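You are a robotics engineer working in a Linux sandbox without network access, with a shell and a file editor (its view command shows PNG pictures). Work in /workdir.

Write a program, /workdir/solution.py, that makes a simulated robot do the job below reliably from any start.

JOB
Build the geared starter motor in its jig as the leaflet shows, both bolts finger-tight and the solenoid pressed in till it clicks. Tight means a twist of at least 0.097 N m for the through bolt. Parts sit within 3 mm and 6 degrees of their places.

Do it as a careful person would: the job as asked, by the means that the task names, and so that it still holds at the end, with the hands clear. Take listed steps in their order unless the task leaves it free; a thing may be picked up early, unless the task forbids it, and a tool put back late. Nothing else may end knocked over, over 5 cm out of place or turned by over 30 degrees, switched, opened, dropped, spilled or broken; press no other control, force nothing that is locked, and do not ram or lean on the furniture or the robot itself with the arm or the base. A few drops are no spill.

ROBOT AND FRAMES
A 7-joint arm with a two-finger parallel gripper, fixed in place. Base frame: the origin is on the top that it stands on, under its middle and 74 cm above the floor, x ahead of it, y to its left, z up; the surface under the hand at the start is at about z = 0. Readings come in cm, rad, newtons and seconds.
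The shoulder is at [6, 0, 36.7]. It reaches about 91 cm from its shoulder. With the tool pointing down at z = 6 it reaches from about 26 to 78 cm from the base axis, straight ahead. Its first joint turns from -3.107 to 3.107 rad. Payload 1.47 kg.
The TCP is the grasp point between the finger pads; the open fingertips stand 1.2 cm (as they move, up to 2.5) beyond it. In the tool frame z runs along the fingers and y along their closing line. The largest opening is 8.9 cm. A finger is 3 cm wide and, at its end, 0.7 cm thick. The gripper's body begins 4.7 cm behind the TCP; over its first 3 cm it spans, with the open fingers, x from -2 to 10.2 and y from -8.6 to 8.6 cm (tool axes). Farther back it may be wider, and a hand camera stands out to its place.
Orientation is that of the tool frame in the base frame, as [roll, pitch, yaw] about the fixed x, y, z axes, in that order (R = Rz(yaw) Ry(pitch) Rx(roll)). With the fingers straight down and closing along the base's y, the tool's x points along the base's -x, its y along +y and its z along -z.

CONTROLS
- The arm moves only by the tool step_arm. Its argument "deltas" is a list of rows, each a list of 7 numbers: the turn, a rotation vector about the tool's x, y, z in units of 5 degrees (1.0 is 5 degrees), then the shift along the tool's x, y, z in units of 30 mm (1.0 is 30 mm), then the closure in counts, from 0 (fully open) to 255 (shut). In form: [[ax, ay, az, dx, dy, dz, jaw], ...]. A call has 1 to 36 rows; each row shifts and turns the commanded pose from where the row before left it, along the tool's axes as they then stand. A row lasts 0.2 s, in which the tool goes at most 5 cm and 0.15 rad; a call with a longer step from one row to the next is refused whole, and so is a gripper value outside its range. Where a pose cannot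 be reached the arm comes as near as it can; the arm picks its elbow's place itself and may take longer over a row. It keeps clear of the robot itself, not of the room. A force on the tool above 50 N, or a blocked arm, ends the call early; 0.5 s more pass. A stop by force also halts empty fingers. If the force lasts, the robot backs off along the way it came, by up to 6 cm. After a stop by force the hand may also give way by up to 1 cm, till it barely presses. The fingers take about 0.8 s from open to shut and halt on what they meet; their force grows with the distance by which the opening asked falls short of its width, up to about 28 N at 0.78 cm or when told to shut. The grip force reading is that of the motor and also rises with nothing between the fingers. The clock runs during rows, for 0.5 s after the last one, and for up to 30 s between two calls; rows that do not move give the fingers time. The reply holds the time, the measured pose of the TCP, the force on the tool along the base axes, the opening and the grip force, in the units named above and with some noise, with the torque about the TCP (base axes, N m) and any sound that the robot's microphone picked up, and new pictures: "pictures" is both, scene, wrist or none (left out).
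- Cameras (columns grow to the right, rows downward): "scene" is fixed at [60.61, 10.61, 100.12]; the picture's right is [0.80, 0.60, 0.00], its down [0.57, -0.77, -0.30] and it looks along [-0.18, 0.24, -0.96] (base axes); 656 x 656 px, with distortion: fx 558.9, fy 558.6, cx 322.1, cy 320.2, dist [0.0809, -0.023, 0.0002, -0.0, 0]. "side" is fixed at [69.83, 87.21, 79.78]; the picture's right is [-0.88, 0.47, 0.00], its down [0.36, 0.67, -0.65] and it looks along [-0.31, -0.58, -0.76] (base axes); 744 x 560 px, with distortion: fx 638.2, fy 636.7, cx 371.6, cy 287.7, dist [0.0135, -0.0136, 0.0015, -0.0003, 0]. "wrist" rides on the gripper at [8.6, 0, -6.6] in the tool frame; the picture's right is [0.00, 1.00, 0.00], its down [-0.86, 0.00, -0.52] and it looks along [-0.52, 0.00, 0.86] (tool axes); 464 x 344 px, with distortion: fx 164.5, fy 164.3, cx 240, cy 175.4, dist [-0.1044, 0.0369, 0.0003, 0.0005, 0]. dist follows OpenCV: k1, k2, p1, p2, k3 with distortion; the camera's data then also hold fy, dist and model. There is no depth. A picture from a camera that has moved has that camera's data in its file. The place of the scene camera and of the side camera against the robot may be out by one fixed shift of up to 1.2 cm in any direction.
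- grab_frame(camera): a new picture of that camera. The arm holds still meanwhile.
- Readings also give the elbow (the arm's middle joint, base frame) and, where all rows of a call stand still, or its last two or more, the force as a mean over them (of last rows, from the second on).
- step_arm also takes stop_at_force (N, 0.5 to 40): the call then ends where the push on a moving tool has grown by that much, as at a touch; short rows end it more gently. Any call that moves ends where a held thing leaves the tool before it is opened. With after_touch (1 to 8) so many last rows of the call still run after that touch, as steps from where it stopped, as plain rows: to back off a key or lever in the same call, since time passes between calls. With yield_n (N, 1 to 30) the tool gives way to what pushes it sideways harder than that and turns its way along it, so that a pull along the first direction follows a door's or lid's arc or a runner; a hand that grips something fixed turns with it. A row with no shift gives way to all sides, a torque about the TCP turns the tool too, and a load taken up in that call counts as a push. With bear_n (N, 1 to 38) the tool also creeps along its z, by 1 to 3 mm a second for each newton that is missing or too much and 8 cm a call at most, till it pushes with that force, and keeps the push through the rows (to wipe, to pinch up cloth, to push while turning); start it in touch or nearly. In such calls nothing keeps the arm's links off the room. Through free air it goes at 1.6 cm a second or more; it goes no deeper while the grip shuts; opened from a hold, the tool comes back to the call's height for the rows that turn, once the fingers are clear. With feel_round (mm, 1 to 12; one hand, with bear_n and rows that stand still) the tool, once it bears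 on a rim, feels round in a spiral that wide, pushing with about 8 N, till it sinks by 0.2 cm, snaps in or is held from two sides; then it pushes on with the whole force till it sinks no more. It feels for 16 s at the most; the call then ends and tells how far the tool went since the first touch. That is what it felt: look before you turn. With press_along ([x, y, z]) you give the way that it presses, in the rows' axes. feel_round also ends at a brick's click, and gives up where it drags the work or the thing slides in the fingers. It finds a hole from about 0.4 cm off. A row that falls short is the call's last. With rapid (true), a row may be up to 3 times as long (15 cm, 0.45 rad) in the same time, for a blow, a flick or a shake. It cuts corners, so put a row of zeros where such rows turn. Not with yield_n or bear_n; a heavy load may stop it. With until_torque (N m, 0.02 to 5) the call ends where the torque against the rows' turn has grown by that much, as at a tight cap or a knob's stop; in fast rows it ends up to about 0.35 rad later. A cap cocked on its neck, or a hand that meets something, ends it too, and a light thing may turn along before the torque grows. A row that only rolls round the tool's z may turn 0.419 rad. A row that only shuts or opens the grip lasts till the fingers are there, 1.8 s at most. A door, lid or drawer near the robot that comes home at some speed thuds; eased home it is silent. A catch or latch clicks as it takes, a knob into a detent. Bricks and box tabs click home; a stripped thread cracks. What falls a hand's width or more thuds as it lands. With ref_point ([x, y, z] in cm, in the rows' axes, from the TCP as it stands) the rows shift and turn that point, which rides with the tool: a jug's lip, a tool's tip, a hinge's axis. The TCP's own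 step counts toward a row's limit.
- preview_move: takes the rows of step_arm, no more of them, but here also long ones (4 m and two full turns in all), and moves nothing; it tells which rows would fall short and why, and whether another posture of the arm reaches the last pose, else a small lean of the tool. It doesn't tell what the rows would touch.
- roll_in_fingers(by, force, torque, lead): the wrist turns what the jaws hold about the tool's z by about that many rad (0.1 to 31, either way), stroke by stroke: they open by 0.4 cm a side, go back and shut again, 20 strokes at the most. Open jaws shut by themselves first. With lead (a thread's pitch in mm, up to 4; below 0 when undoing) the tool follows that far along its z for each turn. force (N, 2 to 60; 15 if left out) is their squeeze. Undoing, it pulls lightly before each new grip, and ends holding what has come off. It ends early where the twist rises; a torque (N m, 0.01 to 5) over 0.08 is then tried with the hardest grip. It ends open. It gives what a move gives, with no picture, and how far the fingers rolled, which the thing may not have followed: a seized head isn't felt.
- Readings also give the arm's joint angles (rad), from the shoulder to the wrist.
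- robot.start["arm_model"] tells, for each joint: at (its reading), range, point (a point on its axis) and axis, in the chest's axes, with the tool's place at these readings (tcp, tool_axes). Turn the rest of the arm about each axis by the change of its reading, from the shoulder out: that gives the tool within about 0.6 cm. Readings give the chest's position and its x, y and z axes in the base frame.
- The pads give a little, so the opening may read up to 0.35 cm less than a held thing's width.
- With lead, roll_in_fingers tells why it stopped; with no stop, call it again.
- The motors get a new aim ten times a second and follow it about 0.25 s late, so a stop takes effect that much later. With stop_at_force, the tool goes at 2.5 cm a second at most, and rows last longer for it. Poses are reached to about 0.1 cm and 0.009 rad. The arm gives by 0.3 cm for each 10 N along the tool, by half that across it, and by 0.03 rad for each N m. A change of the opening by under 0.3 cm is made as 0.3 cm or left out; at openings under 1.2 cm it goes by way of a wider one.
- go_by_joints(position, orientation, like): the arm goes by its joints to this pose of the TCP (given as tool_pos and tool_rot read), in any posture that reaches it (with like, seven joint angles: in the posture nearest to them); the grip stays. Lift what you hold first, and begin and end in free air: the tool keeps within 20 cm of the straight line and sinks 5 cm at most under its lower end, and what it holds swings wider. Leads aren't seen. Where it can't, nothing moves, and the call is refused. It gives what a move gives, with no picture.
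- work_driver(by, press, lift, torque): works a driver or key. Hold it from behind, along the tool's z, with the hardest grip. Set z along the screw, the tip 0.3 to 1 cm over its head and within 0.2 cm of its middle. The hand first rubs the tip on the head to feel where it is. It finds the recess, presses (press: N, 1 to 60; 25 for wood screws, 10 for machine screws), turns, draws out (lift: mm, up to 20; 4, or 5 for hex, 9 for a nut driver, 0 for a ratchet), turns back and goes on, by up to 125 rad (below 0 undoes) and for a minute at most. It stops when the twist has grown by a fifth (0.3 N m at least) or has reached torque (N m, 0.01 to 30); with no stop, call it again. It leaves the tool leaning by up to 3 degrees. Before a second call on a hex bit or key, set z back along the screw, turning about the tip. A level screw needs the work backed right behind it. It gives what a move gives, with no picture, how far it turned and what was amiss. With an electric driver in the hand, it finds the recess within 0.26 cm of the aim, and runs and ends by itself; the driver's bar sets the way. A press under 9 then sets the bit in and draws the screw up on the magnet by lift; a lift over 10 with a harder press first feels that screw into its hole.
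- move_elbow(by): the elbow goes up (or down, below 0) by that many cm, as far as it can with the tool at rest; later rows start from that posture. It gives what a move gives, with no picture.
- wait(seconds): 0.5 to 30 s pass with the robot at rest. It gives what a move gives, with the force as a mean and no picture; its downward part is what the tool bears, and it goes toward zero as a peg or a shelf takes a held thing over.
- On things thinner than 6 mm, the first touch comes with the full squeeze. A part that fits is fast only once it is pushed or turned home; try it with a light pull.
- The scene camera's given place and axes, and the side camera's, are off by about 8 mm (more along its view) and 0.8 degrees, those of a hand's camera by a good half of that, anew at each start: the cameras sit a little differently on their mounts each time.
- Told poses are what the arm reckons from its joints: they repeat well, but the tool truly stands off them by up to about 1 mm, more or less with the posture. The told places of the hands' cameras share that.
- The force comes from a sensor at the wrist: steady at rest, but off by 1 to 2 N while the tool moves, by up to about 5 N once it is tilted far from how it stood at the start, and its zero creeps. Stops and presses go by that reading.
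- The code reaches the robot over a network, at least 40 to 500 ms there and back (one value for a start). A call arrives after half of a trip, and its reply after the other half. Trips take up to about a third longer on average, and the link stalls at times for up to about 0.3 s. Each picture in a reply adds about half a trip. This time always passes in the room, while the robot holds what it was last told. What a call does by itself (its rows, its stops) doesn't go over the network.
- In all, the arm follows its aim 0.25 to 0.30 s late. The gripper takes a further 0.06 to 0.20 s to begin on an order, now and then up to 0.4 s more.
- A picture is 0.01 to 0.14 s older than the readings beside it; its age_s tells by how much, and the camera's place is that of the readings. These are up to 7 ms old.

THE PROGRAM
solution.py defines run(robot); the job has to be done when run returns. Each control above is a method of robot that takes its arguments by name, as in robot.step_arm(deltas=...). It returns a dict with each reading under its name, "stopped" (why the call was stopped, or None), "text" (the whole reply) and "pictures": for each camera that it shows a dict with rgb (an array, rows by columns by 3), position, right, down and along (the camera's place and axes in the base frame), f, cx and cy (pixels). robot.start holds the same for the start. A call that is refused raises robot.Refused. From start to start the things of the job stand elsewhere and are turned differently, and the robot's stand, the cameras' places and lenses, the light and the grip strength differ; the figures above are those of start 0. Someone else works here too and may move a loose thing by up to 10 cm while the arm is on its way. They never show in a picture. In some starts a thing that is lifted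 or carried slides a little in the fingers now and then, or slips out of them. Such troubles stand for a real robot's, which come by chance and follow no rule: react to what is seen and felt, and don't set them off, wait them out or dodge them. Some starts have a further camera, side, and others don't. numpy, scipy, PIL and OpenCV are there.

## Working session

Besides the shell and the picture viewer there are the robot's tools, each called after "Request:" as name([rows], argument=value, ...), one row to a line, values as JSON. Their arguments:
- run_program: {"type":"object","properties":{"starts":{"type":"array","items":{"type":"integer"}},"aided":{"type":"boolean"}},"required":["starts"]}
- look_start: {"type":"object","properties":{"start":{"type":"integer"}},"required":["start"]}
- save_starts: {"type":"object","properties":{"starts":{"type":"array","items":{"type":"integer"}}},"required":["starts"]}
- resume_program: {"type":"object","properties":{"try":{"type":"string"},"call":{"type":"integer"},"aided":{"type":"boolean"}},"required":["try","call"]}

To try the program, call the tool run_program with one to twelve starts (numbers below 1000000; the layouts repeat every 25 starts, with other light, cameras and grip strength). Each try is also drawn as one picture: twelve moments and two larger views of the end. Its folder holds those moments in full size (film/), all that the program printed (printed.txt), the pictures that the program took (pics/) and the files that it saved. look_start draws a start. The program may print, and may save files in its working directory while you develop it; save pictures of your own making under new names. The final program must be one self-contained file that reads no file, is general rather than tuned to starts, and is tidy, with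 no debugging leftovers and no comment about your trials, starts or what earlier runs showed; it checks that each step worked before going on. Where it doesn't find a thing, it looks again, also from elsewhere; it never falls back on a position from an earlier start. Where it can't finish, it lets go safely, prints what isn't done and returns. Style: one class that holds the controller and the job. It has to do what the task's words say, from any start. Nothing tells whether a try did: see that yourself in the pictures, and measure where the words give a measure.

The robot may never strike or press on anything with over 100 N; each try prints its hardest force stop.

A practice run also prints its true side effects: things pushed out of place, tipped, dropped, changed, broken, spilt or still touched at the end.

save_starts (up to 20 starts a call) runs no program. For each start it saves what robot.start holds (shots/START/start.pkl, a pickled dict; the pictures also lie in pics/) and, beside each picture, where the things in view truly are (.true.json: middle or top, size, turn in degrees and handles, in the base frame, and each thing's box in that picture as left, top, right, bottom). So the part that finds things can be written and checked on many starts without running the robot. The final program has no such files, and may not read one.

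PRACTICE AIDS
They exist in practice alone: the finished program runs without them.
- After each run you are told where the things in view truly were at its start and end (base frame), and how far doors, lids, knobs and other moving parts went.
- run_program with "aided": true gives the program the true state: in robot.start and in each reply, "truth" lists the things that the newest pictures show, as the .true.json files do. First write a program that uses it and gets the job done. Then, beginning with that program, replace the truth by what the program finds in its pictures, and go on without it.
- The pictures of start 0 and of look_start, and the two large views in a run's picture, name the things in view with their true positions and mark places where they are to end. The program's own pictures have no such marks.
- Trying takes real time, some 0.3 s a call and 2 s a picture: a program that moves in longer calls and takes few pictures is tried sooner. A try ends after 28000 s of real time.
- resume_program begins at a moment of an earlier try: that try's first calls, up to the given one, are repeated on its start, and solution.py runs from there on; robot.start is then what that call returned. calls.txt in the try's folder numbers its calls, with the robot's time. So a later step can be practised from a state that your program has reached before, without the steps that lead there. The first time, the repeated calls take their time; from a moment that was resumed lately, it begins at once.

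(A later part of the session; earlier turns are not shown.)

```bash
cd /workdir && sed -n 1,380p src/1_vision.py
```

```text
"""Builds the geared starter motor in its jig, in the order of the leaflet.

Each thing is modelled as a few coloured prisms. The same models serve to find it in a
picture, to fit its pose to the picture's edges and to keep the hand clear of it.
Lengths are in cm, angles in rad, poses are 4 x 4 matrices in the base frame.
"""
import itertools
import re
from collections import Counter, namedtuple
from contextlib import suppress
from functools import lru_cache

import cv2
import numpy as np
from scipy.spatial.transform import Rotation

# ------------------------------------------------------------------------------ poses

UP = np.array([0.0, 0.0, 1.0])


def wrap(angle, period=2 * np.pi):
    return (angle + period / 2) % period - period / 2


def shift(x=0.0, y=0.0, z=0.0):
    pose = np.eye(4)
    pose[:3, 3] = x, y, z
    return pose


def turn(x=0.0, y=0.0, z=0.0):
    pose = np.eye(4)
    pose[:3, :3] = Rotation.from_rotvec([x, y, z]).as_matrix()
    return pose


def turn_about(point, vector):
    return shift(*point) @ turn(*vector) @ shift(*-np.asarray(point))


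def inverse(pose):
    return np.linalg.inv(pose)


def apply(pose, points):
    return np.asarray(points, float) @ pose[:3, :3].T + pose[:3, 3]


def unit(vectors):
    return vectors / np.maximum(np.linalg.norm(vectors, axis=-1, keepdims=True), 1e-9)


def heading(angles):
    return np.stack([np.cos(angles), np.sin(angles), np.zeros_like(angles)], -1)


def swing(a, b):
    """The shortest rotation vector that takes direction a to direction b."""
    axis = np.cross(a, b)
    return unit(axis) * np.arctan2(np.linalg.norm(axis), np.dot(a, b))


def spin_of(pose):
    return Rotation.from_matrix(pose[:3, :3]).as_rotvec()


def between(a, b, share):
    return shift(*share * (b[:3, 3] - a[:3, 3])) @ a @ turn(*share * spin_of(inverse(a) @ b))


def yaw_of(pose):
    return np.arctan2(pose[1, 0], pose[0, 0])


def tilt_of(pose):
    return np.arccos(np.clip(pose[2, 2], -1, 1))


def apart(a, b):
    """The level distance between two poses."""
    return np.linalg.norm(a[:2, 3] - b[:2, 3])


# ----------------------------------------------------------------------------- models

LIGHT, GREY, STEEL, DARK, BLACK, BRASS, OCHRE, GOLD, COPPER, RUST, BLUE, WOOD = range(12)
BRIGHTNESS = np.array([200, 105, 105, 42, 15, 200, 105, 120, 115, 65, 85, 110])
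WALL_COLOUR = {LIGHT: GREY, GREY: GREY, STEEL: DARK, DARK: BLACK, BLACK: BLACK, BRASS: OCHRE,
               OCHRE: OCHRE, GOLD: GOLD, COPPER: RUST, BLUE: DARK}
FACETS = heading(np.arange(24) * np.pi / 12)

Prism = namedtuple('Prism', 'circles low high top wall holes planes reach centre radius')
Model = namedtuple('Model', 'prisms points tangents')
Thing = namedtuple('Thing', 'model pose')


def prism(circles, low, high, colour, holes=(), wall=None):
    """The convex hull of circles (x, y, r), counterclockwise, between two heights.

    Holes are (x, y, r, depth of the chamfer)."""
    circles = np.array(circles, float)
    sides = np.vstack([FACETS, heading(hull_angles(circles))])
    reach = (sides[:, :2] @ circles[:, :2].T + circles[:, 2]).max(1)
    middle = circles[:, :2].mean(0)
    across = (np.linalg.norm(circles[:, :2] - middle, axis=1) + circles[:, 2]).max()
    return Prism(circles, low, high, colour, WALL_COLOUR[colour] if wall is None else wall,
                 holes, np.vstack([UP, -UP, sides]), np.r_[high, -low, reach],
                 np.r_[middle, (low + high) / 2], np.hypot(across, (high - low) / 2))


def disc(radius, low, high, colour, bore=0.0, chamfer=0.0, at=(0, 0), wall=None):
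    holes = [(*at, bore, chamfer)] if bore else ()
    return prism([(*at, radius)], low, high, colour, holes, wall)


def box(x0, x1, y0, y1, low, high, colour, holes=()):
    return prism([(x0, y0, 0), (x1, y0, 0), (x1, y1, 0), (x0, y1, 0)], low, high, colour, holes)


def hull_angles(circles):
    """Directions of the outward normals of the straight sides of a hull of circles."""
    if len(circles) == 1:
        return np.zeros(0)
    step = np.roll(circles, -1, 0) - circles
    return np.arctan2(step[:, 1], step[:, 0]) - np.arccos(-step[:, 2] / np.hypot(*step[:, :2].T))


def outline(circles, height):
    """Rows of (point, tangent) round a hull of circles."""
    def fractions(length):
        count = int(np.ceil(min(length / 0.12, 8 * np.sqrt(length))))
        return (np.arange(count) + 0.5) / max(count, 1)

    def row(circle, angle):
        x, y, r = circle
        c, s = np.cos(angle), np.sin(angle)
        return x + r * c, y + r * s, height, -s, c, 0

    circles = np.asarray(circles, float)
    if len(circles) == 1:
        return [row(circles[0], 2 * np.pi * f) for f in fractions(2 * np.pi * circles[0, 2])]
    rows, angles = [], hull_angles(circles)
    for i, (a, b) in enumerate(zip(circles, np.roll(circles, -1, 0))):
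        arc = (angles[i] - angles[i - 1]) % (2 * np.pi)
        rows += [row(a, angles[i - 1] + arc * f) for f in fractions(arc * a[2] / 2)]
        rows += [row(a + (b - a) * f, angles[i]) for f in fractions(np.hypot(*(b - a)[:2]) / 2)]
    return rows


def model(*prisms):
    rows = []
    for p in prisms:
        rows += outline(p.circles, p.high) + outline(p.circles, p.low)
        for x, y, r, chamfer in p.holes:
            rows += outline([(x, y, r)], p.high - chamfer) + outline([(x, y, r)], p.low + chamfer)
    rows = np.array(rows)
    return Model(prisms, rows[:, :3], rows[:, 3:])


def height_of(shape):
    return shape.points[:, 2].max()


def middle_of(thing):
    return apply(thing.pose, height_of(thing.model) / 2 * UP)


PINS = 1.35 * heading(np.radians([90, 210, 330]))
BOLT_SPAN = 4.0
SOCKET_Y = -5.6
DECK = 6.0

JIG = model(
    prism([(BOLT_SPAN, 0, 1.0), (0, 0, 3.5), (-BOLT_SPAN, 0, 1.0), (0, SOCKET_Y, 2.3)],
          4.4, DECK, LIGHT,
          [(0, 0, 1.485, 0.23), (0, SOCKET_Y, 0.94, 0.24),
           (BOLT_SPAN, 0, 0.335, 0.25), (-BOLT_SPAN, 0, 0.335, 0.25)]),
    box(-7.82, 7.82, -11.0, 7.45, 0, 0.6, BLUE),
    *[disc(0.8, 0.6, 0.85, LIGHT, at=(x, y), wall=LIGHT)
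      for x in (-6.8, 6.8) for y in (-9.97, 6.42)])
SHAFT = model(
    disc(0.5, 0, 1.0, LIGHT), disc(1.2, 1.0, 2.4, GREY), disc(1.44, 2.4, 5.2, STEEL),
    disc(2.18, 5.2, 5.97, STEEL),
    *[disc(0.24, 5.97, 6.95, LIGHT, at=pin[:2], wall=DARK) for pin in PINS])
PLANET = model(disc(0.82, 0, 1.0, BRASS, 0.27, 0.02))
RING = model(disc(2.7, 0, 2.35, LIGHT, 2.22))
SHIELD = model(disc(2.2, 0, 0.16, LIGHT, 0.53, 0.06), disc(2.7, 0.16, 0.4, LIGHT, 0.53),
               disc(1.16, 0.4, 1.4, LIGHT, 0.53, 0.2))
ARMATURE = model(
    disc(0.47, 0, 2.4, LIGHT), disc(1.6, 2.4, 2.9, COPPER), disc(2.0, 2.9, 6.3, GREY),
    disc(1.7, 6.3, 6.8, COPPER), disc(1.1, 6.8, 8.5, COPPER), disc(0.4, 8.5, 9.72, LIGHT))
CASING = model(
    disc(3.1, 0, 6.78, DARK, 2.75), disc(3.1, 6.78, 7.41, LIGHT, 2.75, wall=LIGHT),
    disc(3.1, 7.41, 8.2, DARK, 2.75), disc(2.76, 4.0, 7.62, DARK, 2.09))
BRUSH_PLATE = model(
    disc(3.08, 0, 0.3, COPPER, 1.16),
    box(1.4, 2.4, -0.6, 0.6, 0.3, 1.3, BRASS), box(-2.4, -1.4, -0.6, 0.6, 0.3, 1.3, BRASS),
    box(-0.6, 0.6, 1.4, 2.4, 0.3, 1.3, BRASS), box(-0.6, 0.6, -2.4, -1.4, 0.3, 1.3, BRASS))
COVER = model(
    disc(3.1, 0, 1.5, LIGHT, 2.75),
    prism([(BOLT_SPAN, 0, 0.9), (0, 0, 3.1), (-BOLT_SPAN, 0, 0.9), (0, 0, 3.1)], 1.5, 2.1, LIGHT,
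          [(BOLT_SPAN, 0, 0.35, 0.13), (-BOLT_SPAN, 0, 0.35, 0.13), (0, 0, 0.44, 0.06)]),
    disc(1.17, 2.1, 3.2, LIGHT))
BOLT = model(
    disc(0.3, 0, 11.45, GOLD), disc(0.75, 11.45, 11.6, BRASS),
    prism(0.68 * heading(np.arange(6) * np.pi / 3), 11.6, 12.6, BRASS))
BOLT_HEAD = model(*BOLT.prisms[1:])
SOLENOID = model(
    disc(0.9, 0, 1.5, GREY), disc(2.0, 1.5, 5.45, BRASS), disc(1.9, 5.45, 6.4, DARK),
    *[disc(r, low, high, COPPER, at=(x, 0))
      for x in (-1, 1) for r, low, high in ((0.5, 6.4, 6.85), (0.28, 6.85, 7.58))])

# The racks are given in the jig's frame, the robot's stand in the base frame.
RACKS = model(box(13.9, 20.1, -13.6, 8.6, 0, 5.6, OCHRE), box(24.9, 28.1, -6.1, 4.1, 0, 5.6, OCHRE))
STAND = model(box(-13.5, 14.3, -13.5, 21.5, 5.0, 10.2, DARK), disc(12.0, 0, 5.0, DARK),
              disc(6.0, 10.2, 30.0, LIGHT, at=(6, 0)))
LEAFLET = model(box(-21, 21, 0.3, 29.7, -0.1, 0, LIGHT))
LEAFLET_SLOPE = np.radians(63)


def fingertip(opening):
    """How far the fingertips stand beyond the TCP; the fingers swing on 5.5 cm links."""
    return np.sqrt(5.5 ** 2 - (opening / 2 - 0.89) ** 2) - 3.0


def hand_prisms(opening):
    """The fingers, knuckles and palm in the tool frame."""
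    tip, half = fingertip(opening), opening / 2
    prisms = [box(-2, 2, -5, 5, -7.7, -4.7, LIGHT)]
    for inner, outer, low, high in ((0, 0.75, 3.7, 0), (0.2, 2.2, 5.0, 3.7), (0.2, 4.1, 8.5, 5.0)):
        for side in (-1, 1):
            y0, y1 = sorted((side * (half + inner), side * (half + outer)))
            prisms.append(box(-1.55, 1.55, y0, y1, tip - low, tip - high, BLACK))
    return prisms


@lru_cache(64)
def hand_model(opening):
    """The hand with its camera and the wrist, and points on their outside, in the tool frame."""
    prisms = hand_prisms(opening) + [
        box(-3.8, 3.8, -5.2, 5.2, -15, -7.7, LIGHT), disc(4.8, -29, -15, LIGHT),
        box(3.8, 11.0, -2.2, 2.2, -12, -5.6, BLACK), box(-6.3, -2, -2.3, 2.3, -13, -7.7, BLACK)]
    points = []
    for p in prisms:
        stride, rise = (1, 0.7) if p.high > 0 else (3, 2.5)
        for height in np.linspace(p.low, p.high, 2 + int((p.high - p.low) / rise)):
            points += [row[:3] for row in outline(p.circles, height)[::stride]]
            points += [(x, y, height) for x, y, _ in p.circles]
    return Model(prisms, np.array(points), None)


def clearance(points, things, limit=3.0):
    """The least distance from the points to the things, up to a limit; negative inside."""
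    least = limit
    for shape, pose in things:
        local = apply(inverse(pose), points)
        for p in shape.prisms:
            near = local[np.linalg.norm(local - p.centre, axis=1) < p.radius + limit]
            if len(near):
                least = min(least, (near @ p.planes.T - p.reach).max(1).min())
    return least


def points_of(things, stride=1):
    return np.vstack([apply(pose, shape.points[::stride]) for shape, pose in things])


def room_round(movers, things, limit):
    """The least gap between what moves and the things or the bench, up to a limit."""
    points = points_of(movers)
    return min(clearance(points, things, limit), clearance(points_of(things, 3), movers, limit),
               max(10 * points[:, 2].min(), -1.0))


def cast(things, origin, rays, grow=0.0):
    """Distance and colour of what each unit ray meets first; inf and WOOD for none."""
    depth, colour = np.full(len(rays), np.inf), np.full(len(rays), WOOD)
    for shape, pose in things:
        eye, local = apply(inverse(pose), origin), rays @ pose[:3, :3]
        for p in shape.prisms:
            towards = p.centre - eye
            index = np.flatnonzero(towards @ towards - (local @ towards) ** 2
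                                   < (p.radius + 2 * abs(grow)) ** 2)
            if not len(index):
                continue
            d = local[index]
            rate = d @ p.planes.T + 1e-12
            t = (p.reach + grow - p.planes @ eye) / rate
            entries = np.where(rate < 0, t, -np.inf)
            enter, leave = entries.max(1), np.where(rate > 0, t, np.inf).min(1)
            lit = (p.planes @ pose[2, :3])[entries.argmax(1)] > 0.6
            for x, y, r, _ in p.holes:
                offset = eye[:2] - (x, y)
                inside = np.linalg.norm(offset + enter[:, None] * d[:, :2], axis=1) < r - grow
                a, b = (d[:, :2] ** 2).sum(1) + 1e-12, d[:, :2] @ offset
                root = np.sqrt(np.maximum(b * b - a * (offset @ offset - (r - grow) ** 2), 0))
                enter = np.where(inside, (root - b) / a, enter)
                lit &= ~inside
            hit = (enter < leave) & (enter > 0) & (enter < depth[index])
            depth[index[hit]] = enter[hit]
            colour[index[hit]] = np.where(lit[hit], p.top, p.wall)
    return depth, colour


# ----------------------------------------------------------------------------- vision

View = namedtuple('View', 'pose focal centre dist image maps hand')
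Match = namedtuple('Match', 'points found normals polarity expected')
Fit = namedtuple('Fit', 'pose score')


def colour_maps(image):
    """For each model colour, how well each pixel agrees with it (0 to 1)."""
    def ramp(value, zero, one):
        return np.clip((value - zero) / (one - zero), 0, 1)

    red, green, blue = cv2.split(cv2.GaussianBlur(image, (0, 0), 0.6))
    a, b = np.log((red + 10) / (green + 10)), np.log((blue + 10) / (green + 10))
    warmth, yellow = a - b, -a - b
    neutral = ramp(warmth, 0.30, 0.20) * ramp(warmth, -0.24, -0.14)
    black = ramp(np.maximum(red, blue), 70, 45)
    brass = ramp(yellow, 0.13, 0.26)
    copper = ramp(a, 0.33, 0.43) * ramp(yellow, 0.25, 0.1)
    maps = {LIGHT: neutral * ramp(green, 100, 145), GREY: neutral * ramp(green, 25, 55),
            STEEL: neutral * ramp(green, 35, 55) * ramp(green, 180, 150),
            DARK: np.maximum(black, neutral * ramp(green, 130, 90)), BLACK: black,
            BRASS: brass * ramp(green, 90, 130), OCHRE: brass, GOLD: ramp(yellow, 0.16, 0.48),
            COPPER: copper, RUST: copper, BLUE: ramp(warmth, -0.06, -0.16)}
    return [maps[colour].astype(np.float32) for colour in range(WOOD)]


def make_view(picture, mount=np.eye(4), hand=()):
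    """A picture with its camera's pose, corrected by the error of the mount."""
    pose = shift(*picture['position'])
    axes = np.array([picture['right'], picture['down'], picture['along']]).T
    pose[:3, :3] = Rotation.from_matrix(axes).as_matrix()
    image = np.asarray(picture['rgb'], np.float32)
    return View(pose @ mount, np.array([picture['f'], picture.get('fy', picture['f'])]),
                np.array([picture['cx'], picture['cy']]), picture.get('dist', np.zeros(5)),
                image, colour_maps(image), list(hand))


def project(view, points):
    local = (points - view.pose[:3, 3]) @ view.pose[:3, :3]
    depth = np.maximum(local[..., 2], 0.1)
    x, y = np.clip(local[..., 0] / depth, -1.9, 1.9), np.clip(local[..., 1] / depth, -1.9, 1.9)
    k1, k2, p1, p2, k3 = view.dist
    limit = 1.5 * np.sum((view.centre / view.focal) ** 2)
    r2 = np.minimum(x * x + y * y, limit)
    gain = 1 + r2 * (k1 + r2 * (k2 + r2 * k3))
    bent = np.stack([x * gain + 2 * p1 * x * y + p2 * (r2 + 2 * x * x),
                     y * gain + 2 * p2 * x * y + p1 * (r2 + 2 * y * y)], -1)
    return bent * view.focal + view.centre


def in_picture(view, pixels, margin=3):
    size = np.array(view.image.shape[1::-1])
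    return ((pixels > margin) & (pixels < size - 1 - margin)).all(-1)


def sample(image, pixels, method=cv2.INTER_LINEAR):
    return cv2.remap(image, pixels.astype(np.float32), None, method,
                     borderMode=cv2.BORDER_REPLICATE)


def colour_scores(view, shape, poses, radius, others):
    """Slides a drawing of the model, in each of the poses, over a level square.

    Returns the scores by pose, row and column, and the step between the rows and the columns.
    What the hand or other things hide counts as unknown."""
    eye, nothing = view.pose[:3, 3], (np.zeros((len(poses), 1, 1), np.float32), 1.0)
    middle = apply(poses[0], (shape.points.min(0) + shape.points.max(0)) / 2)
    size = np.ptp(shape.points, axis=0).max()
    cell = max(1.2 * np.linalg.norm(middle - eye) / view.focal[0], size / 50)
    halo = int(np.ceil(max(0.5, size / 20) / cell))
    rays = np.vstack([apply(pose, shape.points[::3]) for pose in poses]) - eye
    if rays[:, 2].max() > -1:
        return nothing
    shadow = eye + rays * ((middle[2] - eye[2]) / rays[:, 2:])
```

```bash
cd /workdir && sed -n 380,720p src/1_vision.py
```

```text
    shadow = eye + rays * ((middle[2] - eye[2]) / rays[:, 2:])
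    half = int(np.abs(shadow - middle).max() / cell) + halo + 2
    steps = int(radius / cell)
    if half > 150:
        return nothing
    line = np.arange(-half - steps, half + steps + 1) * cell
    plane = middle + np.stack([*np.meshgrid(line, line), np.zeros((len(line),) * 2)], -1)
    pixels, rays = project(view, plane), unit(plane - eye)
    cover = cast([*others, *view.hand], eye, rays.reshape(-1, 3), 0.1)[0].reshape(plane.shape[:2])
    seen = in_picture(view, pixels, 0) & (cover > np.linalg.norm(plane - eye, axis=-1))
    if not seen.any():
        return nothing
    ground = [np.where(seen, sample(m, pixels), np.float32(0.35)) for m in view.maps]
    inner = rays[steps:len(line) - steps, steps:len(line) - steps]
    scores = []
    for pose in poses:
        drawing = cast([Thing(shape, pose)], eye, inner.reshape(-1, 3))[1].reshape(inner.shape[:2])
        areas = np.bincount(drawing.ravel(), minlength=WOOD + 1)[:WOOD]
        weights = areas ** 0.7 * np.where(np.arange(WOOD) == GREY, 0.4, 1)
        weights /= max(weights.sum(), 1e-9)
        body = (drawing != WOOD).astype(np.float32)
        rim = cv2.dilate(body, np.ones((2 * halo + 1,) * 2)) - body
        score = np.zeros((2 * steps + 1,) * 2, np.float32)
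        for colour in np.flatnonzero(areas):
            kernel = (drawing == colour) / areas[colour] - 0.6 * rim / max(rim.sum(), 1)
            score += weights[colour] * cv2.matchTemplate(ground[colour], kernel.astype(np.float32),
                                                         cv2.TM_CCORR)
        scores.append(score)
    return np.array(scores), cell


def colour_search(view, shape, poses, radius, others=(), count=1):
    """The best fits by colour, out of the poses and their level shifts."""
    scores, cell = colour_scores(view, shape, poses, radius, others)
    best, which = scores.max(0), scores.argmax(0)
    steps, size = len(best) // 2, np.ptp(shape.points, axis=0).max()
    fits = []
    for _ in range(count):
        row, column = np.unravel_index(best.argmax(), best.shape)
        move = shift((column - steps) * cell, (row - steps) * cell)
        fits.append(Fit(move @ poses[which[row, column]], float(best[row, column])))
        cv2.circle(best, (int(column), int(row)), int(min(size, 4) / cell), -1, -1)
    return fits


def colour_locate(views, shape, poses, radius, others):
    """Shifts poses with a common middle in space to where they fit all views best by colour.
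    Returns the fits, the best first."""
    middle, line = middle_of(Thing(shape, poses[0])), np.linspace(-radius, radius, 21)
    moves = np.stack(np.meshgrid(line, line, line), -1).reshape(-1, 3)
    lowest = np.array([apply(pose, shape.points)[:, 2].min() for pose in poses])
    total = np.minimum(lowest[:, None] + moves[:, 2] + 0.4, 0).astype(np.float32) / 10
    for view in views:
        scores, cell = colour_scores(view, shape, poses, 1.6 * radius, others)
        sight = middle - view.pose[:3, 3]
        level = (sight + moves) * sight[2] / (sight + moves)[:, 2:] - sight
        steps = scores.shape[1] // 2
        column, row = np.clip(np.round(level[:, :2] / cell).astype(int), -steps, steps).T + steps
        total += scores[:, row, column] / len(views)
    fits = [Fit(shift(*moves[row.argmax()]) @ pose, float(row.max())) for pose, row in zip(poses, total)]
    return sorted(fits, key=lambda fit: -fit.score)


def angle_step(shape):
    """The turn that makes about as much of a difference to any model."""
    return min(2.5 / height_of(shape), 0.4)


def stances(shape, middle, tilts, spins=(0.0,)):
    """Poses of a model round its middle, tilted by the given angles towards all sides."""
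    poses = []
    for tilt in tilts:
        count = max(round(2 * np.pi * np.sin(tilt) / angle_step(shape)), 1)
        poses += [shift(*middle) @ turn(z=2 * np.pi * i / count) @ turn(y=tilt) @ turn(z=spin)
                  @ shift(z=-height_of(shape) / 2) for i in range(count) for spin in spins]
    return poses


def traces(view, shape, centres, known, supports, earlier=None):
    """Points round the centres where the view has the colours of a part, the likeliest first.
    It leaves out what is known, given as sets of points, and what is as in an earlier picture."""
    mask = np.ones(view.image.shape[:2], np.float32)
    if earlier is not None:
        now, then = (cv2.GaussianBlur(image, (0, 0), 1) + 30 for image in (view.image, earlier))
        mask *= np.abs(np.log(now / then)).max(-1) > 0.1
    for points in known:
        cv2.fillConvexPoly(mask, cv2.convexHull(np.int32(project(view, points) + 0.5)), 0)
    view, eye = view._replace(maps=[mask * colour for colour in view.maps]), view.pose[:3, 3]
    fits = [fit for centre in centres for fit in
            colour_search(view, shape, stances(shape, centre + UP, (0, 1.5, np.pi)), 11.5, count=2)]
    points = []
    for fit in sorted(fits, key=lambda fit: -fit.score):
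        sight = middle_of(Thing(shape, fit.pose)) - eye
        depth = min(cast(supports, eye, unit(sight[None]))[0][0] - 1, np.linalg.norm(sight))
        point = eye + depth * unit(sight)
        if fit.score > 0.15 and all(np.linalg.norm(point - other) > 4 for other in points):
            points.append(point)
    return points


def share_in_view(view, thing, others):
    """How much of a thing lies in the picture with nothing else before it."""
    points, eye = apply(thing.pose, thing.model.points[::3]), view.pose[:3, 3]
    cover = cast([*others, *view.hand], eye, unit(points - eye), 0.3)[0]
    return np.mean(in_picture(view, project(view, points)) & (cover > np.linalg.norm(points - eye, axis=1)))


def visible_edges(view, thing, others):
    """The model's edge points that the view shows, their normals in the picture, and
    whether the picture should get darker (1), lighter (-1) or just change (0) along them."""
    shape, pose = thing
    eye = view.pose[:3, 3]
    local_eye = apply(inverse(pose), eye)
    points, tangents = [shape.points], [shape.tangents]
    for p in shape.prisms:
        x, y, r = p.circles[0]
        away = np.hypot(local_eye[0] - x, local_eye[1] - y)
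        if len(p.circles) == 1 and away > r + 1:
            angles = (np.arctan2(local_eye[1] - y, local_eye[0] - x)
                      + np.array([-1, 1]) * np.arccos(r / away))
            for height in np.arange(p.low + 0.4, p.high - 0.25, 0.4):
                points.append(r * heading(angles) + (x, y, height))
                tangents.append([UP, UP])
    points, tangents = apply(pose, np.vstack(points)), np.vstack(tangents) @ pose[:3, :3].T
    distance, rays = np.linalg.norm(points - eye, axis=1), unit(points - eye)
    keep = in_picture(view, project(view, points))
    keep &= cast([thing], eye, rays, -0.04)[0] > distance - 0.4
    keep &= cast([*others, *view.hand], eye, rays, 0.15)[0] > distance
    keep &= points[:, 2] > 0.17
    points, tangents, rays = points[keep], tangents[keep], rays[keep]
    sideways = unit(np.cross(rays, tangents)) * 0.1
    before, after = (cast([thing, *others], eye, unit(points + s * sideways - eye))[1]
                     for s in (-1, 1))
    pixels = project(view, points)
    normals = unit(project(view, points + 0.01 * tangents) - pixels)[:, ::-1] * (1, -1)
    normals *= np.sign(((project(view, points + sideways) - pixels) * normals).sum(1))[:, None]
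    contrast = np.log(BRIGHTNESS[before] / BRIGHTNESS[after])
    polarity = np.where(np.abs(contrast) > 0.5, np.sign(contrast), 0)
    for p in shape.prisms:
        for x, y, r, chamfer in p.holes:
            if chamfer > 0.05:
                outward = points - apply(pose, (x, y, p.high - chamfer))
                on_hole = np.linalg.norm(outward, axis=1) < r + 0.001
                polarity[on_hole] = -np.sign((outward * sideways).sum(1))[on_hole]
    keep = (before != after) | (polarity != 0)
    return points[keep], normals[keep], polarity[keep]


def edge_strength(difference, polarity):
    size = np.sqrt((difference ** 2).mean(-1))
    return size * (difference.sum(-1) * polarity >= 0)


def edge_scan(view, thing, others, moves):
    """The pose, out of the given moves of the thing, whose outline lies best on edges."""
    points, normals, polarity = visible_edges(view, thing, others)
    if len(points) < 6:
        return thing.pose
    pixels = project(view, np.array([apply(move, points) for move in moves]))
    strength = edge_strength(sample(view.image, pixels - normals)
                             - sample(view.image, pixels + normals), polarity)
    return moves[(strength / (strength + 25)).sum(1).argmax()] @ thing.pose


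def match_edges(view, thing, others, span):
    """Looks for each visible model edge within span pixels along its normal."""
    points, normals, polarity = visible_edges(view, thing, others)
    if not len(points):
        return Match(points, normals, normals, polarity, 0)
    offsets = np.arange(-span - 0.75, span + 0.76, 0.25)
    pixels = project(view, points)
    profile = sample(view.image, pixels[:, None] + offsets[:, None] * normals[:, None],
                     cv2.INTER_CUBIC)
    strength = edge_strength(profile[:, :-6] - profile[:, 6:], polarity[:, None])
    left, middle, right = strength[:, :-2], strength[:, 1:-1], strength[:, 2:]
    offsets = offsets[4:-4]
    peaks = middle * ((middle >= left) & (middle >= right))
    at = np.arange(len(points)), (peaks * np.exp(-(offsets / span) ** 2)).argmax(1)
    bend = np.minimum(left[at] - 2 * middle[at] + right[at], -1e-6)
    offset = offsets[at[1]] + 0.125 * np.clip((left[at] - right[at]) / bend, -1, 1)
    ok = peaks[at] > 8
    found = pixels + offset[:, None] * normals
    return Match(points[ok], found[ok], normals[ok], polarity[ok], len(points))


def misfit(view, match, move, bloom):
    """Pixels from the moved model edges to the found ones; bright areas bloom a little."""
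    error = project(view, apply(move, match.points)) - match.found
    return (error * match.normals).sum(1) + bloom * match.polarity


def robust_solve(residuals, x, sigmas, scale):
    """Gauss-Newton steps with Cauchy weights and a prior round zero; sigma 0 fixes a value."""
    x, free = x.copy(), np.flatnonzero(sigmas)
    prior = 1 / sigmas[free] ** 2
    base = residuals(x)
    jacobian = np.stack([(residuals(x + 1e-4 * np.eye(len(x))[i]) - base) / 1e-4 for i in free], 1)
    step = np.zeros(len(free))
    for _ in range(5):
        weights = 1 / (scale ** 2 + (base + jacobian @ step) ** 2) / 4
        step = -np.linalg.solve((jacobian.T * weights) @ jacobian + np.diag(prior),
                                (jacobian.T * weights) @ base + prior * x[free])
    x[free] += step
    return x


def fit_pose(views, thing, others, sigmas, spans=(3, 2, 1.5, 1.5), frame=None):
    """Fits a pose to the edges in the views. Sigmas tell how far it may be off, along and
    about the axes of the frame. The score is the share of its visible edges that are there."""
    if frame is None:
        frame = shift(*middle_of(thing))

    def move(x):
        return frame @ shift(*x[:3]) @ turn(*x[3:6]) @ inverse(frame)

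    x, score = np.zeros(7), 0.0
    for span in spans:
        moved, back = Thing(thing.model, move(x) @ thing.pose), inverse(move(x))
        matches = [match_edges(view, moved, others, span) for view in views]
        if sum(len(match.points) for match in matches) < 8:
            return Fit(thing.pose, 0.0)

        def residuals(y):
            return np.concatenate([misfit(view, match, move(y) @ back, y[6])
                                   for view, match in zip(views, matches)])

        x = robust_solve(residuals, x, np.r_[sigmas, 0.1], span / 4)
        score = np.sum(np.abs(residuals(x)) < 0.9) / sum(match.expected for match in matches)
    return Fit(move(x) @ thing.pose, float(score))


def scan_level(view, thing, others, radius):
    """Edge scan over level shifts."""
    pixel = np.linalg.norm(thing.pose[:3, 3] - view.pose[:3, 3]) / view.focal[0]
    line = np.linspace(-radius, radius, 2 * min(int(radius / pixel) + 1, 12) + 1)
    return edge_scan(view, thing, others, [shift(x, y) for x in line for y in line])


def scan_yaw(view, thing, others, period):
    """The turn of a thing about its own axis that puts most of its edges on edges."""
    def strength(pose):
        points, normals, polarity = visible_edges(view, Thing(thing.model, pose), others)
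        if not len(points):
            return 0.0
        pixels = project(view, points)[None]
        value = edge_strength(sample(view.image, pixels - normals)
                              - sample(view.image, pixels + normals), polarity)
        return np.mean(value / (value + 25))

    return max((thing.pose @ turn(z=a) for a in np.arange(0, period, 0.09)), key=strength)


def find_any_way_up(views, shape, period, point, guesses, others):
    """The pose of a part near a point, however it lies, from views from several sides;
    None if it is not there. The guesses are tried by their edges alone."""
    def refined(fit):
        for step in angle_step(shape) * np.array([0.5, 0.3, 0.15]):
            middle, angles = middle_of(Thing(shape, fit.pose)), (0, -step, step)
            poses = [turn_about(middle, fit.pose[:3, :3] @ vector) @ fit.pose
                     for vector in itertools.product(angles, angles, angles if period else [0])]
            fit = colour_locate(views, shape, poses, 0.8, others)[0]
        return fit

    rough = max((colour_locate(views, shape, stances(shape, point + up * UP, (0, 1.0, 1.6, np.pi)),
                               3.0, others)[0] for up in (-3, 0, 3, 6) if point[2] + up > 0),
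                key=lambda fit: fit.score)
    tilts = np.linspace(0, np.pi, 2 * round(np.pi / 2 / angle_step(shape)) + 1)
    poses = stances(shape, middle_of(Thing(shape, rough.pose)), tilts, np.arange(0, max(period, 0.1), 0.53))
    leads = []
    for fit in colour_locate(views, shape, poses, 2.0, others):
        if len(leads) < 5 and all(fit.pose[:3, 2] @ lead.pose[:3, 2] < 0.85 for lead in leads):
            leads.append(fit)
    leads = [refined(lead) for lead in leads]
    for pose, view in itertools.product(guesses, views):
        pose = scan_level(view, Thing(shape, pose), others, 2.2)
        leads.append(Fit(scan_yaw(view, Thing(shape, pose), others, period) if period else pose, 0.36))
    best = Fit(None, 0.2)
    for lead in leads:
        fit = fit_pose(views, Thing(shape, lead.pose), others, [0.4, 0.4, 0.4, 0.2, 0.2, 0.2],
                       (4, 3, 3, 2, 1.5, 1.5))
        if fit.score > 0.45 and fit.score * lead.score > best.score:
            best = Fit(fit.pose, fit.score * lead.score)
    return best.pose


def calibrate(views, jig, others):
    """The error of the hand camera's mount and the jig's pose, from views of the jig.

    Each view comes with the jig's pose as it appears in that view alone."""
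    def mount(x):
        return shift(*x[:3]) @ turn(*x[3:6])

    def place(x):
        return shift(*x[6:8]) @ jig @ turn(z=x[8])

    def corrected(view, x):
        return view._replace(pose=view.pose @ mount(x))

    x = np.zeros(10)
    sigmas = np.array([0.6, 0.6, 0.6, 0.012, 0.012, 0.012, 3, 3, 0.1, 0.2])
    matches = [(match_edges(view, Thing(JIG, seen), others, 2), seen) for view, seen in views]
    for span in (8, 3, 2, 1.5, 1.5):
        def residuals(y):
            return np.concatenate([misfit(corrected(view, y), match, place(y) @ inverse(seen), y[9])
                                   for (view, _), (match, seen) in zip(views, matches)])

        x = robust_solve(residuals, x, sigmas, span / 4)
        error = np.median(np.abs(residuals(x)))
        matches = [(match_edges(corrected(view, x), Thing(JIG, place(x)), others, min(span, 3)),
                    place(x)) for view, _ in views]
    return mount(x), place(x), error
```

```bash
cd /workdir && sed -n 1,400p src/2_job.py
```

```text
# -------------------------------------------------------------------------------- arm

SHOULDER = np.array([6.0, 0.0, 36.7])
CAMERA = np.array([8.6, 0.0, -6.6])
UPPER_ARM, FOREARM, ARM_RADIUS = 29.8, 35.1, 6.0
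WIDEST = 8.88
ROLL_LIMIT = 2.7


def azimuth(point):
    return np.arctan2(point[1] - SHOULDER[1], point[0] - SHOULDER[0])


def jaw_for(opening):
    return int(np.clip(round((WIDEST - opening) / 0.03497), 0, 255))


def pointing_down(point, yaw, lean=0.0):
    """A tool pose with its x along yaw, leaning about the fingers' closing line."""
    return shift(*point) @ turn(z=yaw) @ turn(x=np.pi) @ turn(y=lean)


def polar(tool):
    """Azimuth, radius and height of the tool round the first joint, its yaw and its lean."""
    point = tool[:3, 3]
    local = turn(z=-azimuth(point)) @ tool
    lean = swing(-UP, local[:3, 2])
    return np.r_[azimuth(point), np.linalg.norm(point[:2] - SHOULDER[:2]), point[2],
                 yaw_of(turn(*-lean) @ local), lean]


def from_polar(values):
    return (shift(*SHOULDER[:2]) @ turn(z=values[0]) @ shift(values[1], 0, values[2])
            @ turn(*values[4:]) @ pointing_down((0, 0, 0), values[3]))


def wrist_of(tool):
    inward = unit(apply(inverse(tool), SHOULDER) * (1, 1, 0))
    return apply(tool, 7.6 * inward - 24.7 * UP)


def forearm_of(tool):
    """Points along the forearm from the wrist on, with the elbow up."""
    inward = apply(turn(*swing(-UP, tool[:3, 2])), -heading(azimuth(tool[:3, 3])))
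    wrist = apply(tool, -24.7 * UP) + 7.6 * inward
    back, span = unit(SHOULDER - wrist), np.linalg.norm(SHOULDER - wrist)
    angle = np.arccos(min((span ** 2 + FOREARM ** 2 - UPPER_ARM ** 2) / (2 * span * FOREARM), 1))
    return wrist + np.outer(np.arange(0, 25, 6), apply(turn(*angle * unit(np.cross(back, UP))), back))


def roll_of(tool):
    """How far the last joint is turned from its middle, with the elbow up."""
    x, y, _ = apply(inverse(tool), SHOULDER)
    return max(abs(np.arctan2(y, -x)), abs(polar(tool)[3]))


def reachable(tool):
    return 14.0 < np.linalg.norm(wrist_of(tool) - SHOULDER) < 64.3 and roll_of(tool) < ROLL_LIMIT


def roll_cost(tool):
    roll = roll_of(tool)
    return 0.1 * roll + max(roll - 1.9, 0)


def raised(pose, by):
    return shift(z=by) @ pose


def backed_off(tool, by):
    """The tool moved as nearly straight up as it goes with the fingers sliding along a part."""
    return shift(*by * unit(UP - tool[2, 1] * tool[:3, 1])) @ tool


def room_over_bench(hand, tool):
    """The hand's gap to the bench; the fingertips may come far nearer than the rest."""
    heights = apply(tool, hand.points)[:, 2]
    return min(10 * heights.min() - 0.5, heights[hand.points[:, 2] < -2.5].min() - 0.5)


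def room_for(hand, tool, things, limit):
    """The least gap round the hand and the forearm in a pose of the tool, up to a limit."""
    room = room_over_bench(hand, tool)
    if room < 0:
        return room
    forearm, furniture = forearm_of(tool), [thing for thing in things if thing.model is not STAND]
    return min(room, room_round([Thing(hand, tool)], things, limit), forearm[0, 2] - ARM_RADIUS,
               clearance(forearm, furniture, limit + ARM_RADIUS) - ARM_RADIUS)


# -------------------------------------------------------------------------------- job

# folds: the turns by which a part is the same in its place (0: round)
# width, flats: its width between the fingers, and the directions in which they may close
# tips, offset: the fingertips' height over its foot, and its place along the fingers' width
# seat, lead: the height of its foot in the jig, and from how far over that it is guided
Part = namedtuple('Part', 'name model folds width flats tips offset seat lead fallen')
# For a part that has fallen over:
# waist, ends: a grip across it (height, width) and one along it (height, width, depth)
# tilt, rights: the tilt at which it lies, and the tilt from which it comes to stand by itself
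# slides: from how far over its seat it slides in by itself
Fallen = namedtuple('Fallen', 'waist ends tilt rights slides')
SQUARE, HEXAGON, ROUND = (np.arange(n) * 2 * np.pi / n for n in (4, 6, 24))
PARTS = {part.name: part for part in (
    Part('drive shaft', SHAFT, 3, 4.3, None, 5.25, 0.0, 1.0, 5.0,
         Fallen((5.6, 4.3), (5.6, 0.75, -1.7), 1.31, 0.0, 2.0)),
    *[Part(f'planet gear {n}', PLANET, 0, 1.6, None, 0.2, offset, 7.0, 1.0,
           Fallen((0.5, 1.6), (0.5, 1.0, 0.45), np.pi / 2, 0.7, 0.0))
      for n, offset in ((1, 0.0), (2, 0.7), (3, 0.7))],
    Part('ring gear', RING, 0, 5.35, None, 0.7, 0.0, DECK, 2.0,
         Fallen((1.2, 5.35), (1.2, 2.4, -1.2), np.pi / 2, 0.8, 0.0)),
    Part('gear shield', SHIELD, 0, 2.2, None, 0.58, 0.0, 8.1, 0.3,
         Fallen((0.28, 5.35), None, np.pi, 1.4, 0.0)),
    Part('armature', ARMATURE, 0, 2.2, None, 7.0, 0.0, 7.0, 2.5,
         Fallen((5.0, 4.0), (4.6, 4.4, -1.2), np.pi / 2, 0.0, 0.0)),
    Part('field casing', CASING, 0, 6.2, None, 5.8, 0.0, DECK, 10.8,
         Fallen((4.5, 6.2), (4.1, 8.2, -1.8), np.pi / 2, 0.3, 0.0)),
    Part('brush plate', BRUSH_PLATE, 4, 4.8, SQUARE, 0.48, 0.0, 14.2, 2.6,
         Fallen((0.15, 6.15), None, np.pi, 1.37, 0.0)),
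    Part('end cover', COVER, 2, 2.2, None, 2.25, 0.0, 14.5, 2.3,
         Fallen((0.9, 6.2), None, np.pi, 1.3, 0.0)),
    *[Part(f'through bolt {n}', BOLT, 0, 1.2, HEXAGON, 11.75, 0.0, 5.6, 11.0,
           Fallen((9.7, 0.6), (12.03, 1.15, -0.38), 1.53, 0.0, 6.0)) for n in (1, 2)],
    Part('solenoid', SOLENOID, 2, 4.0, None, 4.0, -0.4, 4.8, 1.2,
         Fallen((3.8, 4.0), (3.95, 4.9, -1.05), np.pi / 2, 0.06, 0.0)))}
BOLTS = [PARTS['through bolt 1'], PARTS['through bolt 2']]
ON_BENCH = [PARTS[name] for name in ('end cover', 'brush plate', 'gear shield', 'field casing',
                                     'ring gear', 'drive shaft', 'planet gear 3')]
IN_RACKS = [(ARMATURE, (16.96, 5.32, 2.7)), (SOLENOID, (16.96, -10.28, 4.1)),
            (BOLT, (26.46, 2.22, 0.0)), (BOLT, (26.46, -4.18, 0.0))]
BENCH = (-41, -27.5), (46, 18)
PLATE_TOP = 0.8
CARRY_HEIGHT = 9.8
BOLT_SINKS = 0.35
THREAD_LENGTH = 0.6
PITCH_MM = 1.0
ADVANCE = PITCH_MM / 10 / (2 * np.pi)
TIGHT_TORQUE = 0.16
LEAST_TORQUE = 0.12
PROBES = [*(0.09 * heading(SQUARE + 0.4)), *(0.2 * heading(HEXAGON)), *(0.37 * heading(ROUND[1::3]))]

Sighting = namedtuple('Sighting', 'model pose score')
# tool: the tool's pose in the part's frame; pivot: the height on the part that is pinched
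Grip = namedtuple('Grip', 'tool width opening pivot usual cost')
# short: how far over that pose the part is let go
Goal = namedtuple('Goal', 'pose short')


def period_of(part):
    """The turn after which a part looks the same; 0 if it is round."""
    count = part.folds or (0 if part.flats is None else len(part.flats))
    return 2 * np.pi / count if count else 0.0


def lie_of(part, pose):
    """How far a part is tilted from standing; the gears stand either way up."""
    tilt = tilt_of(pose)
    return min(tilt, np.pi - tilt) if part.model is PLANET or part.model is RING else tilt


def in_seat(part, seat, pose):
    """Whether a part is in its seat. A bolt only has to stand in the cover: turning draws it in."""
    error = inverse(seat) @ pose
    if part.model is BOLT:
        x, y, z = apply(error, part.lead * UP) - part.lead * UP
        return np.hypot(x, y) < 0.4 and -0.35 < z < 0.7 and tilt_of(error) < 0.13
    off = np.linalg.norm(middle_of(Thing(part.model, pose)) - middle_of(Thing(part.model, seat)))
    spin = wrap(yaw_of(error), period_of(part)) if part.folds else 0.0
    return off < 0.3 and lie_of(part, error) < 0.08 and abs(spin) < 0.08


def usual_grips(part):
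    """The grips from over a part that stands. Leaning fingers take it with their lower corner."""
    yaws = SQUARE[1::2] if part.model is SOLENOID else ROUND if part.flats is None else part.flats
    for degrees in (0, 6, 12, 18, 24, 30, 35, 40, 45, 50):
        for lean in {np.radians(degrees), -np.radians(degrees)}:
            along = part.offset if degrees < 10 else -np.sign(lean) * min(1.35, 0.9 + degrees / 80)
            height = part.tips + abs(np.sin(lean)) * (1.5 + np.sign(lean) * along)
            for yaw in yaws:
                tool = pointing_down(height * UP, yaw, lean) @ shift(-along, 0, -fingertip(part.width))
                yield Grip(tool, part.width, part.width + 1.6, part.tips + 0.4, True, 3 * abs(lean))


def other_grips(part, pose):
    """The grips across a part's waist and on its ends, from all sides that face up.
    The cheapest share the lean evenly between taking the part and holding it upright."""
    up, (waist, ends, *_) = pose[2, :3], part.fallen
    level = np.arctan2(up[1], up[0])
    pads = [(0, 1.2), (0, 0.75), (0.7, 0.8), (0, 0.4), (1.1, 0.45), (1.3, 0.25)]
    ways = [(turn(z=yaw), *waist, pads) for yaw in (SQUARE[::2] if part.model is COVER else level + ROUND)]
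    if ends:
        ways += [(turn(z=level) @ turn(x=angle), *ends[:2], [(0, ends[2]), (0.9, ends[2])])
                 for angle in SQUARE[1::2]]
    for (frame, height, width, places), lean in itertools.product(ways, np.arange(64) * np.pi / 32):
        centred = shift(z=height) @ frame @ pointing_down((0, 0, 0), 0, lean)
        x, y, z = up @ centred[:3, :3]
        if z > -0.48 or abs(y) > 0.45:
            continue
        cost = np.arccos(min(-z, 1)) ** 2 + lie_of(part, centred @ turn(x=np.pi)) ** 2 + 2 * abs(y)
        for (rank, (along, depth)), spare in itertools.product(enumerate(places), (1.6, 0.8)):
            tool = centred @ shift(np.copysign(along, x), 0, depth - fingertip(width))
            yield Grip(tool, width, min(width + spare, WIDEST), height, False, cost + rank / 5 + 3 - spare)


def squared(part, grip, in_hand):
    """A part's pose in the tool frame once the closing fingers have centred and aligned it."""
    pinch, axis = apply(in_hand, grip.pivot * UP), in_hand[:3, 2]
    aligned = unit(axis * ((0, 1, 0) if abs(axis[1]) > 0.7 else (1, 0, 1)))
    in_hand = shift(y=-pinch[1]) @ turn_about(pinch, swing(axis, aligned)) @ in_hand
    if grip.usual and part.flats is not None:
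        return in_hand @ turn(z=wrap(yaw_of(inverse(in_hand)), period_of(part)))
    return in_hand


class Trouble(Exception):
    """A step did not work."""


class StarterBuilder:
    """Moves the arm, keeps track of the things on the bench and does the job."""

    def __init__(self, robot):
        self.robot = robot
        self.jaw = 0
        self.mount = np.eye(4)
        self.jig = None
        self.fixed = [Thing(STAND, np.eye(4))]
        self.loose = []
        self.built = {}
        self.hints = []
        self.tried_grasps = []
        self.first_pictures = {}
        self.held = self.hold = self.in_hand = self.taken_from = None
        self.knocked = self.tight = self.clicked = False
        self.note(robot.start)

    # ---- moving

    def note(self, reply, aim=None):
        """Takes in a reply. Rows count from the pose last asked for, which the arm only meets
        to within its joints' steps, so that pose is kept up from the rows and the readings."""
        self.reply = reply
        self.tool = shift(*reply['tool_pos'])
        self.tool[:3, :3] = Rotation.from_euler('xyz', reply['tool_rot']).as_matrix()
        self.opening = reply['grip_width']
        self.clicked |= any(sound in str(reply.get('heard')) for sound in ('snap', 'click'))
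        if aim is None or np.linalg.norm(self.tool[:3, 3] - aim[:3, 3]) > 0.25:
            self.aim, self.free_moves = self.tool, 0
        elif aim is not self.aim:
            self.free_moves += 1
            self.aim = between(aim, self.tool, max(1 / self.free_moves, 0.25))
        return reply

    def still(self, count=1, **options):
        reply = self.robot.step_arm(deltas=[[0, 0, 0, 0, 0, 0, self.jaw]] * count, **options)
        return self.note(reply, None if 'bear_n' in options else self.aim)

    def follow(self, path, speed=18.0, **options):
        """Goes through the poses in straight lines. Returns whether it got to the end."""
        poses = [self.aim]
        for pose in path:
            last = poses[-1]
            count = int(max(np.linalg.norm(pose[:3, 3] - last[:3, 3]) / (0.2 * speed),
                            np.linalg.norm(spin_of(inverse(last) @ pose)) / 0.14)) + 1
            poses += [between(last, pose, (i + 1) / count) for i in range(count)]
        while len(poses) > 1:
            leg, poses = [self.aim] + poses[1:37], poses[36:]
            steps = [inverse(a) @ b for a, b in zip(leg, leg[1:])]
            rows = [[*(np.degrees(spin_of(step)) / 5).tolist(), *(step[:3, 3] / 3).tolist(), self.jaw]
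                    for step in steps]
            reply = self.robot.step_arm(deltas=rows, **options)
            self.note(reply, None if reply['stopped'] else leg[-1])
            if reply['stopped'] or 'out of reach' in reply['text']:
                return False
        return True

    def travel(self, goal):
        """Goes to a pose over everything that is known to stand on the bench."""
        start, end = polar(self.tool), polar(goal)
        change = end - start
        length = np.hypot(change[0] * max(start[1], end[1]), change[1])
        spin = abs(change[0] + change[3]) + np.linalg.norm(change[4:])
        path = []
        if length > 0.6 or spin > 0.08:
            movers, things = self.movers(), self.things('held') + self.hints
            path = [from_polar(values) for values in
                    np.linspace(start, end, int(max(length / 3, spin / 0.13)) + 2)]
            heights = np.array([self.free_height(pose, movers, things) for pose in path])
            heights = np.max([heights, np.r_[heights[1:], 0], np.r_[0, heights[:-1]]], 0)
            heights = np.maximum(heights, np.linspace(start[2], end[2], len(path)))
            heights = np.minimum(np.maximum.accumulate(heights),
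                                 np.maximum.accumulate(heights[::-1])[::-1])
            path = [raised(pose, height - pose[2, 3]) for pose, height in zip(path, heights)]
        path.append(goal)
        for leg in np.array_split(path, len(path) // 20 + 1):
            if not self.follow(leg):
                raise Trouble('the arm was stopped on its way')
            self.keep_elbow_up()

    def rise(self, by):
        goal = raised(self.aim, by)
        if not any(self.follow([raised(self.aim, 0.5), goal], 5.0) for _ in range(3)):
            raise Trouble('the hand does not come up')

    def keep_elbow_up(self):
        along = unit(wrist_of(self.tool) - SHOULDER)
        aside, elbow = unit(np.cross(UP, along)), self.reply['elbow'] - SHOULDER
        if abs(np.arctan2(elbow @ aside, elbow @ np.cross(along, aside))) > 0.4:
            with suppress(self.robot.Refused):
                self.note(self.robot.move_elbow(by=30), self.aim.copy())

    @staticmethod
    def free_height(tool, movers, things):
        def carried():
            return [Thing(shape, tool @ pose) for shape, pose in movers]

        tool = raised(tool, CARRY_HEIGHT - points_of(carried())[:, 2].min())
        while tool[2, 3] < 40 and room_round(carried(), things, 1.6) < 1.5:
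            tool = raised(tool, 1.0)
        return tool[2, 3]

    def movers(self):
        """The hand and what it holds, in the tool frame."""
        hand = [Thing(hand_model(self.opening), np.eye(4))]
        return hand + [Thing(self.held.model, self.in_hand)] if self.held else hand

    def grip(self, opening):
        self.jaw = jaw_for(opening)
        self.still(2)

    def unwind(self):
        """Takes up the plain posture, high over the jig."""
        angle = float(azimuth(self.jig[:3, 3]))
        pose = from_polar([angle, 39, 34, 0, 0, 0, 0])
        self.travel(pose)
        with suppress(self.robot.Refused):
            self.note(self.robot.go_by_joints(
                position=pose[:3, 3].tolist(), like=[angle, 0, 0, 2.2, 0, 1, 0],
                orientation=Rotation.from_matrix(pose[:3, :3]).as_euler('xyz').tolist()))

    # ---- seeing

    def things(self, *but):
        """Everything known on the bench and in the hand, but for those named or given."""
        things = {name: Thing(PARTS[name].model, self.jig @ pose) for name, pose in self.built.items()}
        if self.jig is not None:
            things['jig'] = Thing(JIG, self.jig)
        if self.held:
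            things['held'] = Thing(self.held.model, self.tool @ self.in_hand)
        names = [item for item in but if isinstance(item, str)]
        return (self.fixed + [thing for name, thing in things.items() if name not in names]
                + [Thing(*seen[:2]) for seen in self.loose if all(seen is not item for item in but)])

    def forget(self, sighting):
        self.loose = [seen for seen in self.loose if seen is not sighting]

    def look(self):
        picture = self.still(pictures='wrist')['pictures']['wrist']
        fingers = Thing(Model(hand_prisms(self.opening), None, None), self.tool)
        return make_view(picture, self.mount, [fingers])

    def look_at(self, point, yaw, distance=10.0):
        """A view of a point from as near as the open hand safely gets; None if it gets nowhere."""
        hand, things, outward = hand_model(WIDEST), self.things() + self.hints, azimuth(point)
        for further in range(0, 25, 3):
            for lean in (0.0, 0.25, -0.25, 0.5, 0.75):
                pose = (turn_about(point, lean * heading(outward - np.pi / 2))
                        @ pointing_down(point + (distance + further) * UP, outward + yaw))
                if (pose[2, 3] > CARRY_HEIGHT + 1 and reachable(pose) and reachable(raised(pose, 6))
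                        and room_for(hand, pose, things, 3.0) > 2.5):
                    self.jaw = 0
                    self.travel(pose)
                    return self.look()
        return None

    def overview(self, camera='scene'):
        return make_view(self.robot.grab_frame(camera=camera)['pictures'][camera])

    @staticmethod
    def spot_jig(view, poses, radius):
        best = Fit(None, 0.68)
        end_for_end = turn_about(JIG.prisms[1].centre, np.pi * UP)
        for rough in colour_search(view, JIG, poses, radius, count=2):
            for pose in (rough.pose, rough.pose @ end_for_end):
                pose = scan_level(view, Thing(JIG, pose), [], 1.0)
                fit = fit_pose([view], Thing(JIG, pose), [], [2, 2, 2, 0, 0, 0.2], (6, 4, 3, 2, 1.5, 1.5))
                if rough.score > 0.4 and fit.score > best.score:
                    best = fit
        return best.pose

    def find_jig(self):
        """Finds the jig with the scene camera, swinging the arm aside if it is in the way."""
        self.follow([raised(self.tool, max(0, 36 - self.tool[2, 3]))])
        poses = [shift(30, 0) @ turn(z=a) @ shift(0, 1.8) for a in np.arange(36) * np.pi / 18]
        for angle in (None, -0.9, 0.9, 0.0):
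            if angle is not None:
                self.travel(from_polar([angle, 28, 38, 0, 0, 0, 0]))
            self.jig = self.spot_jig(self.overview(), poses, 65)
```

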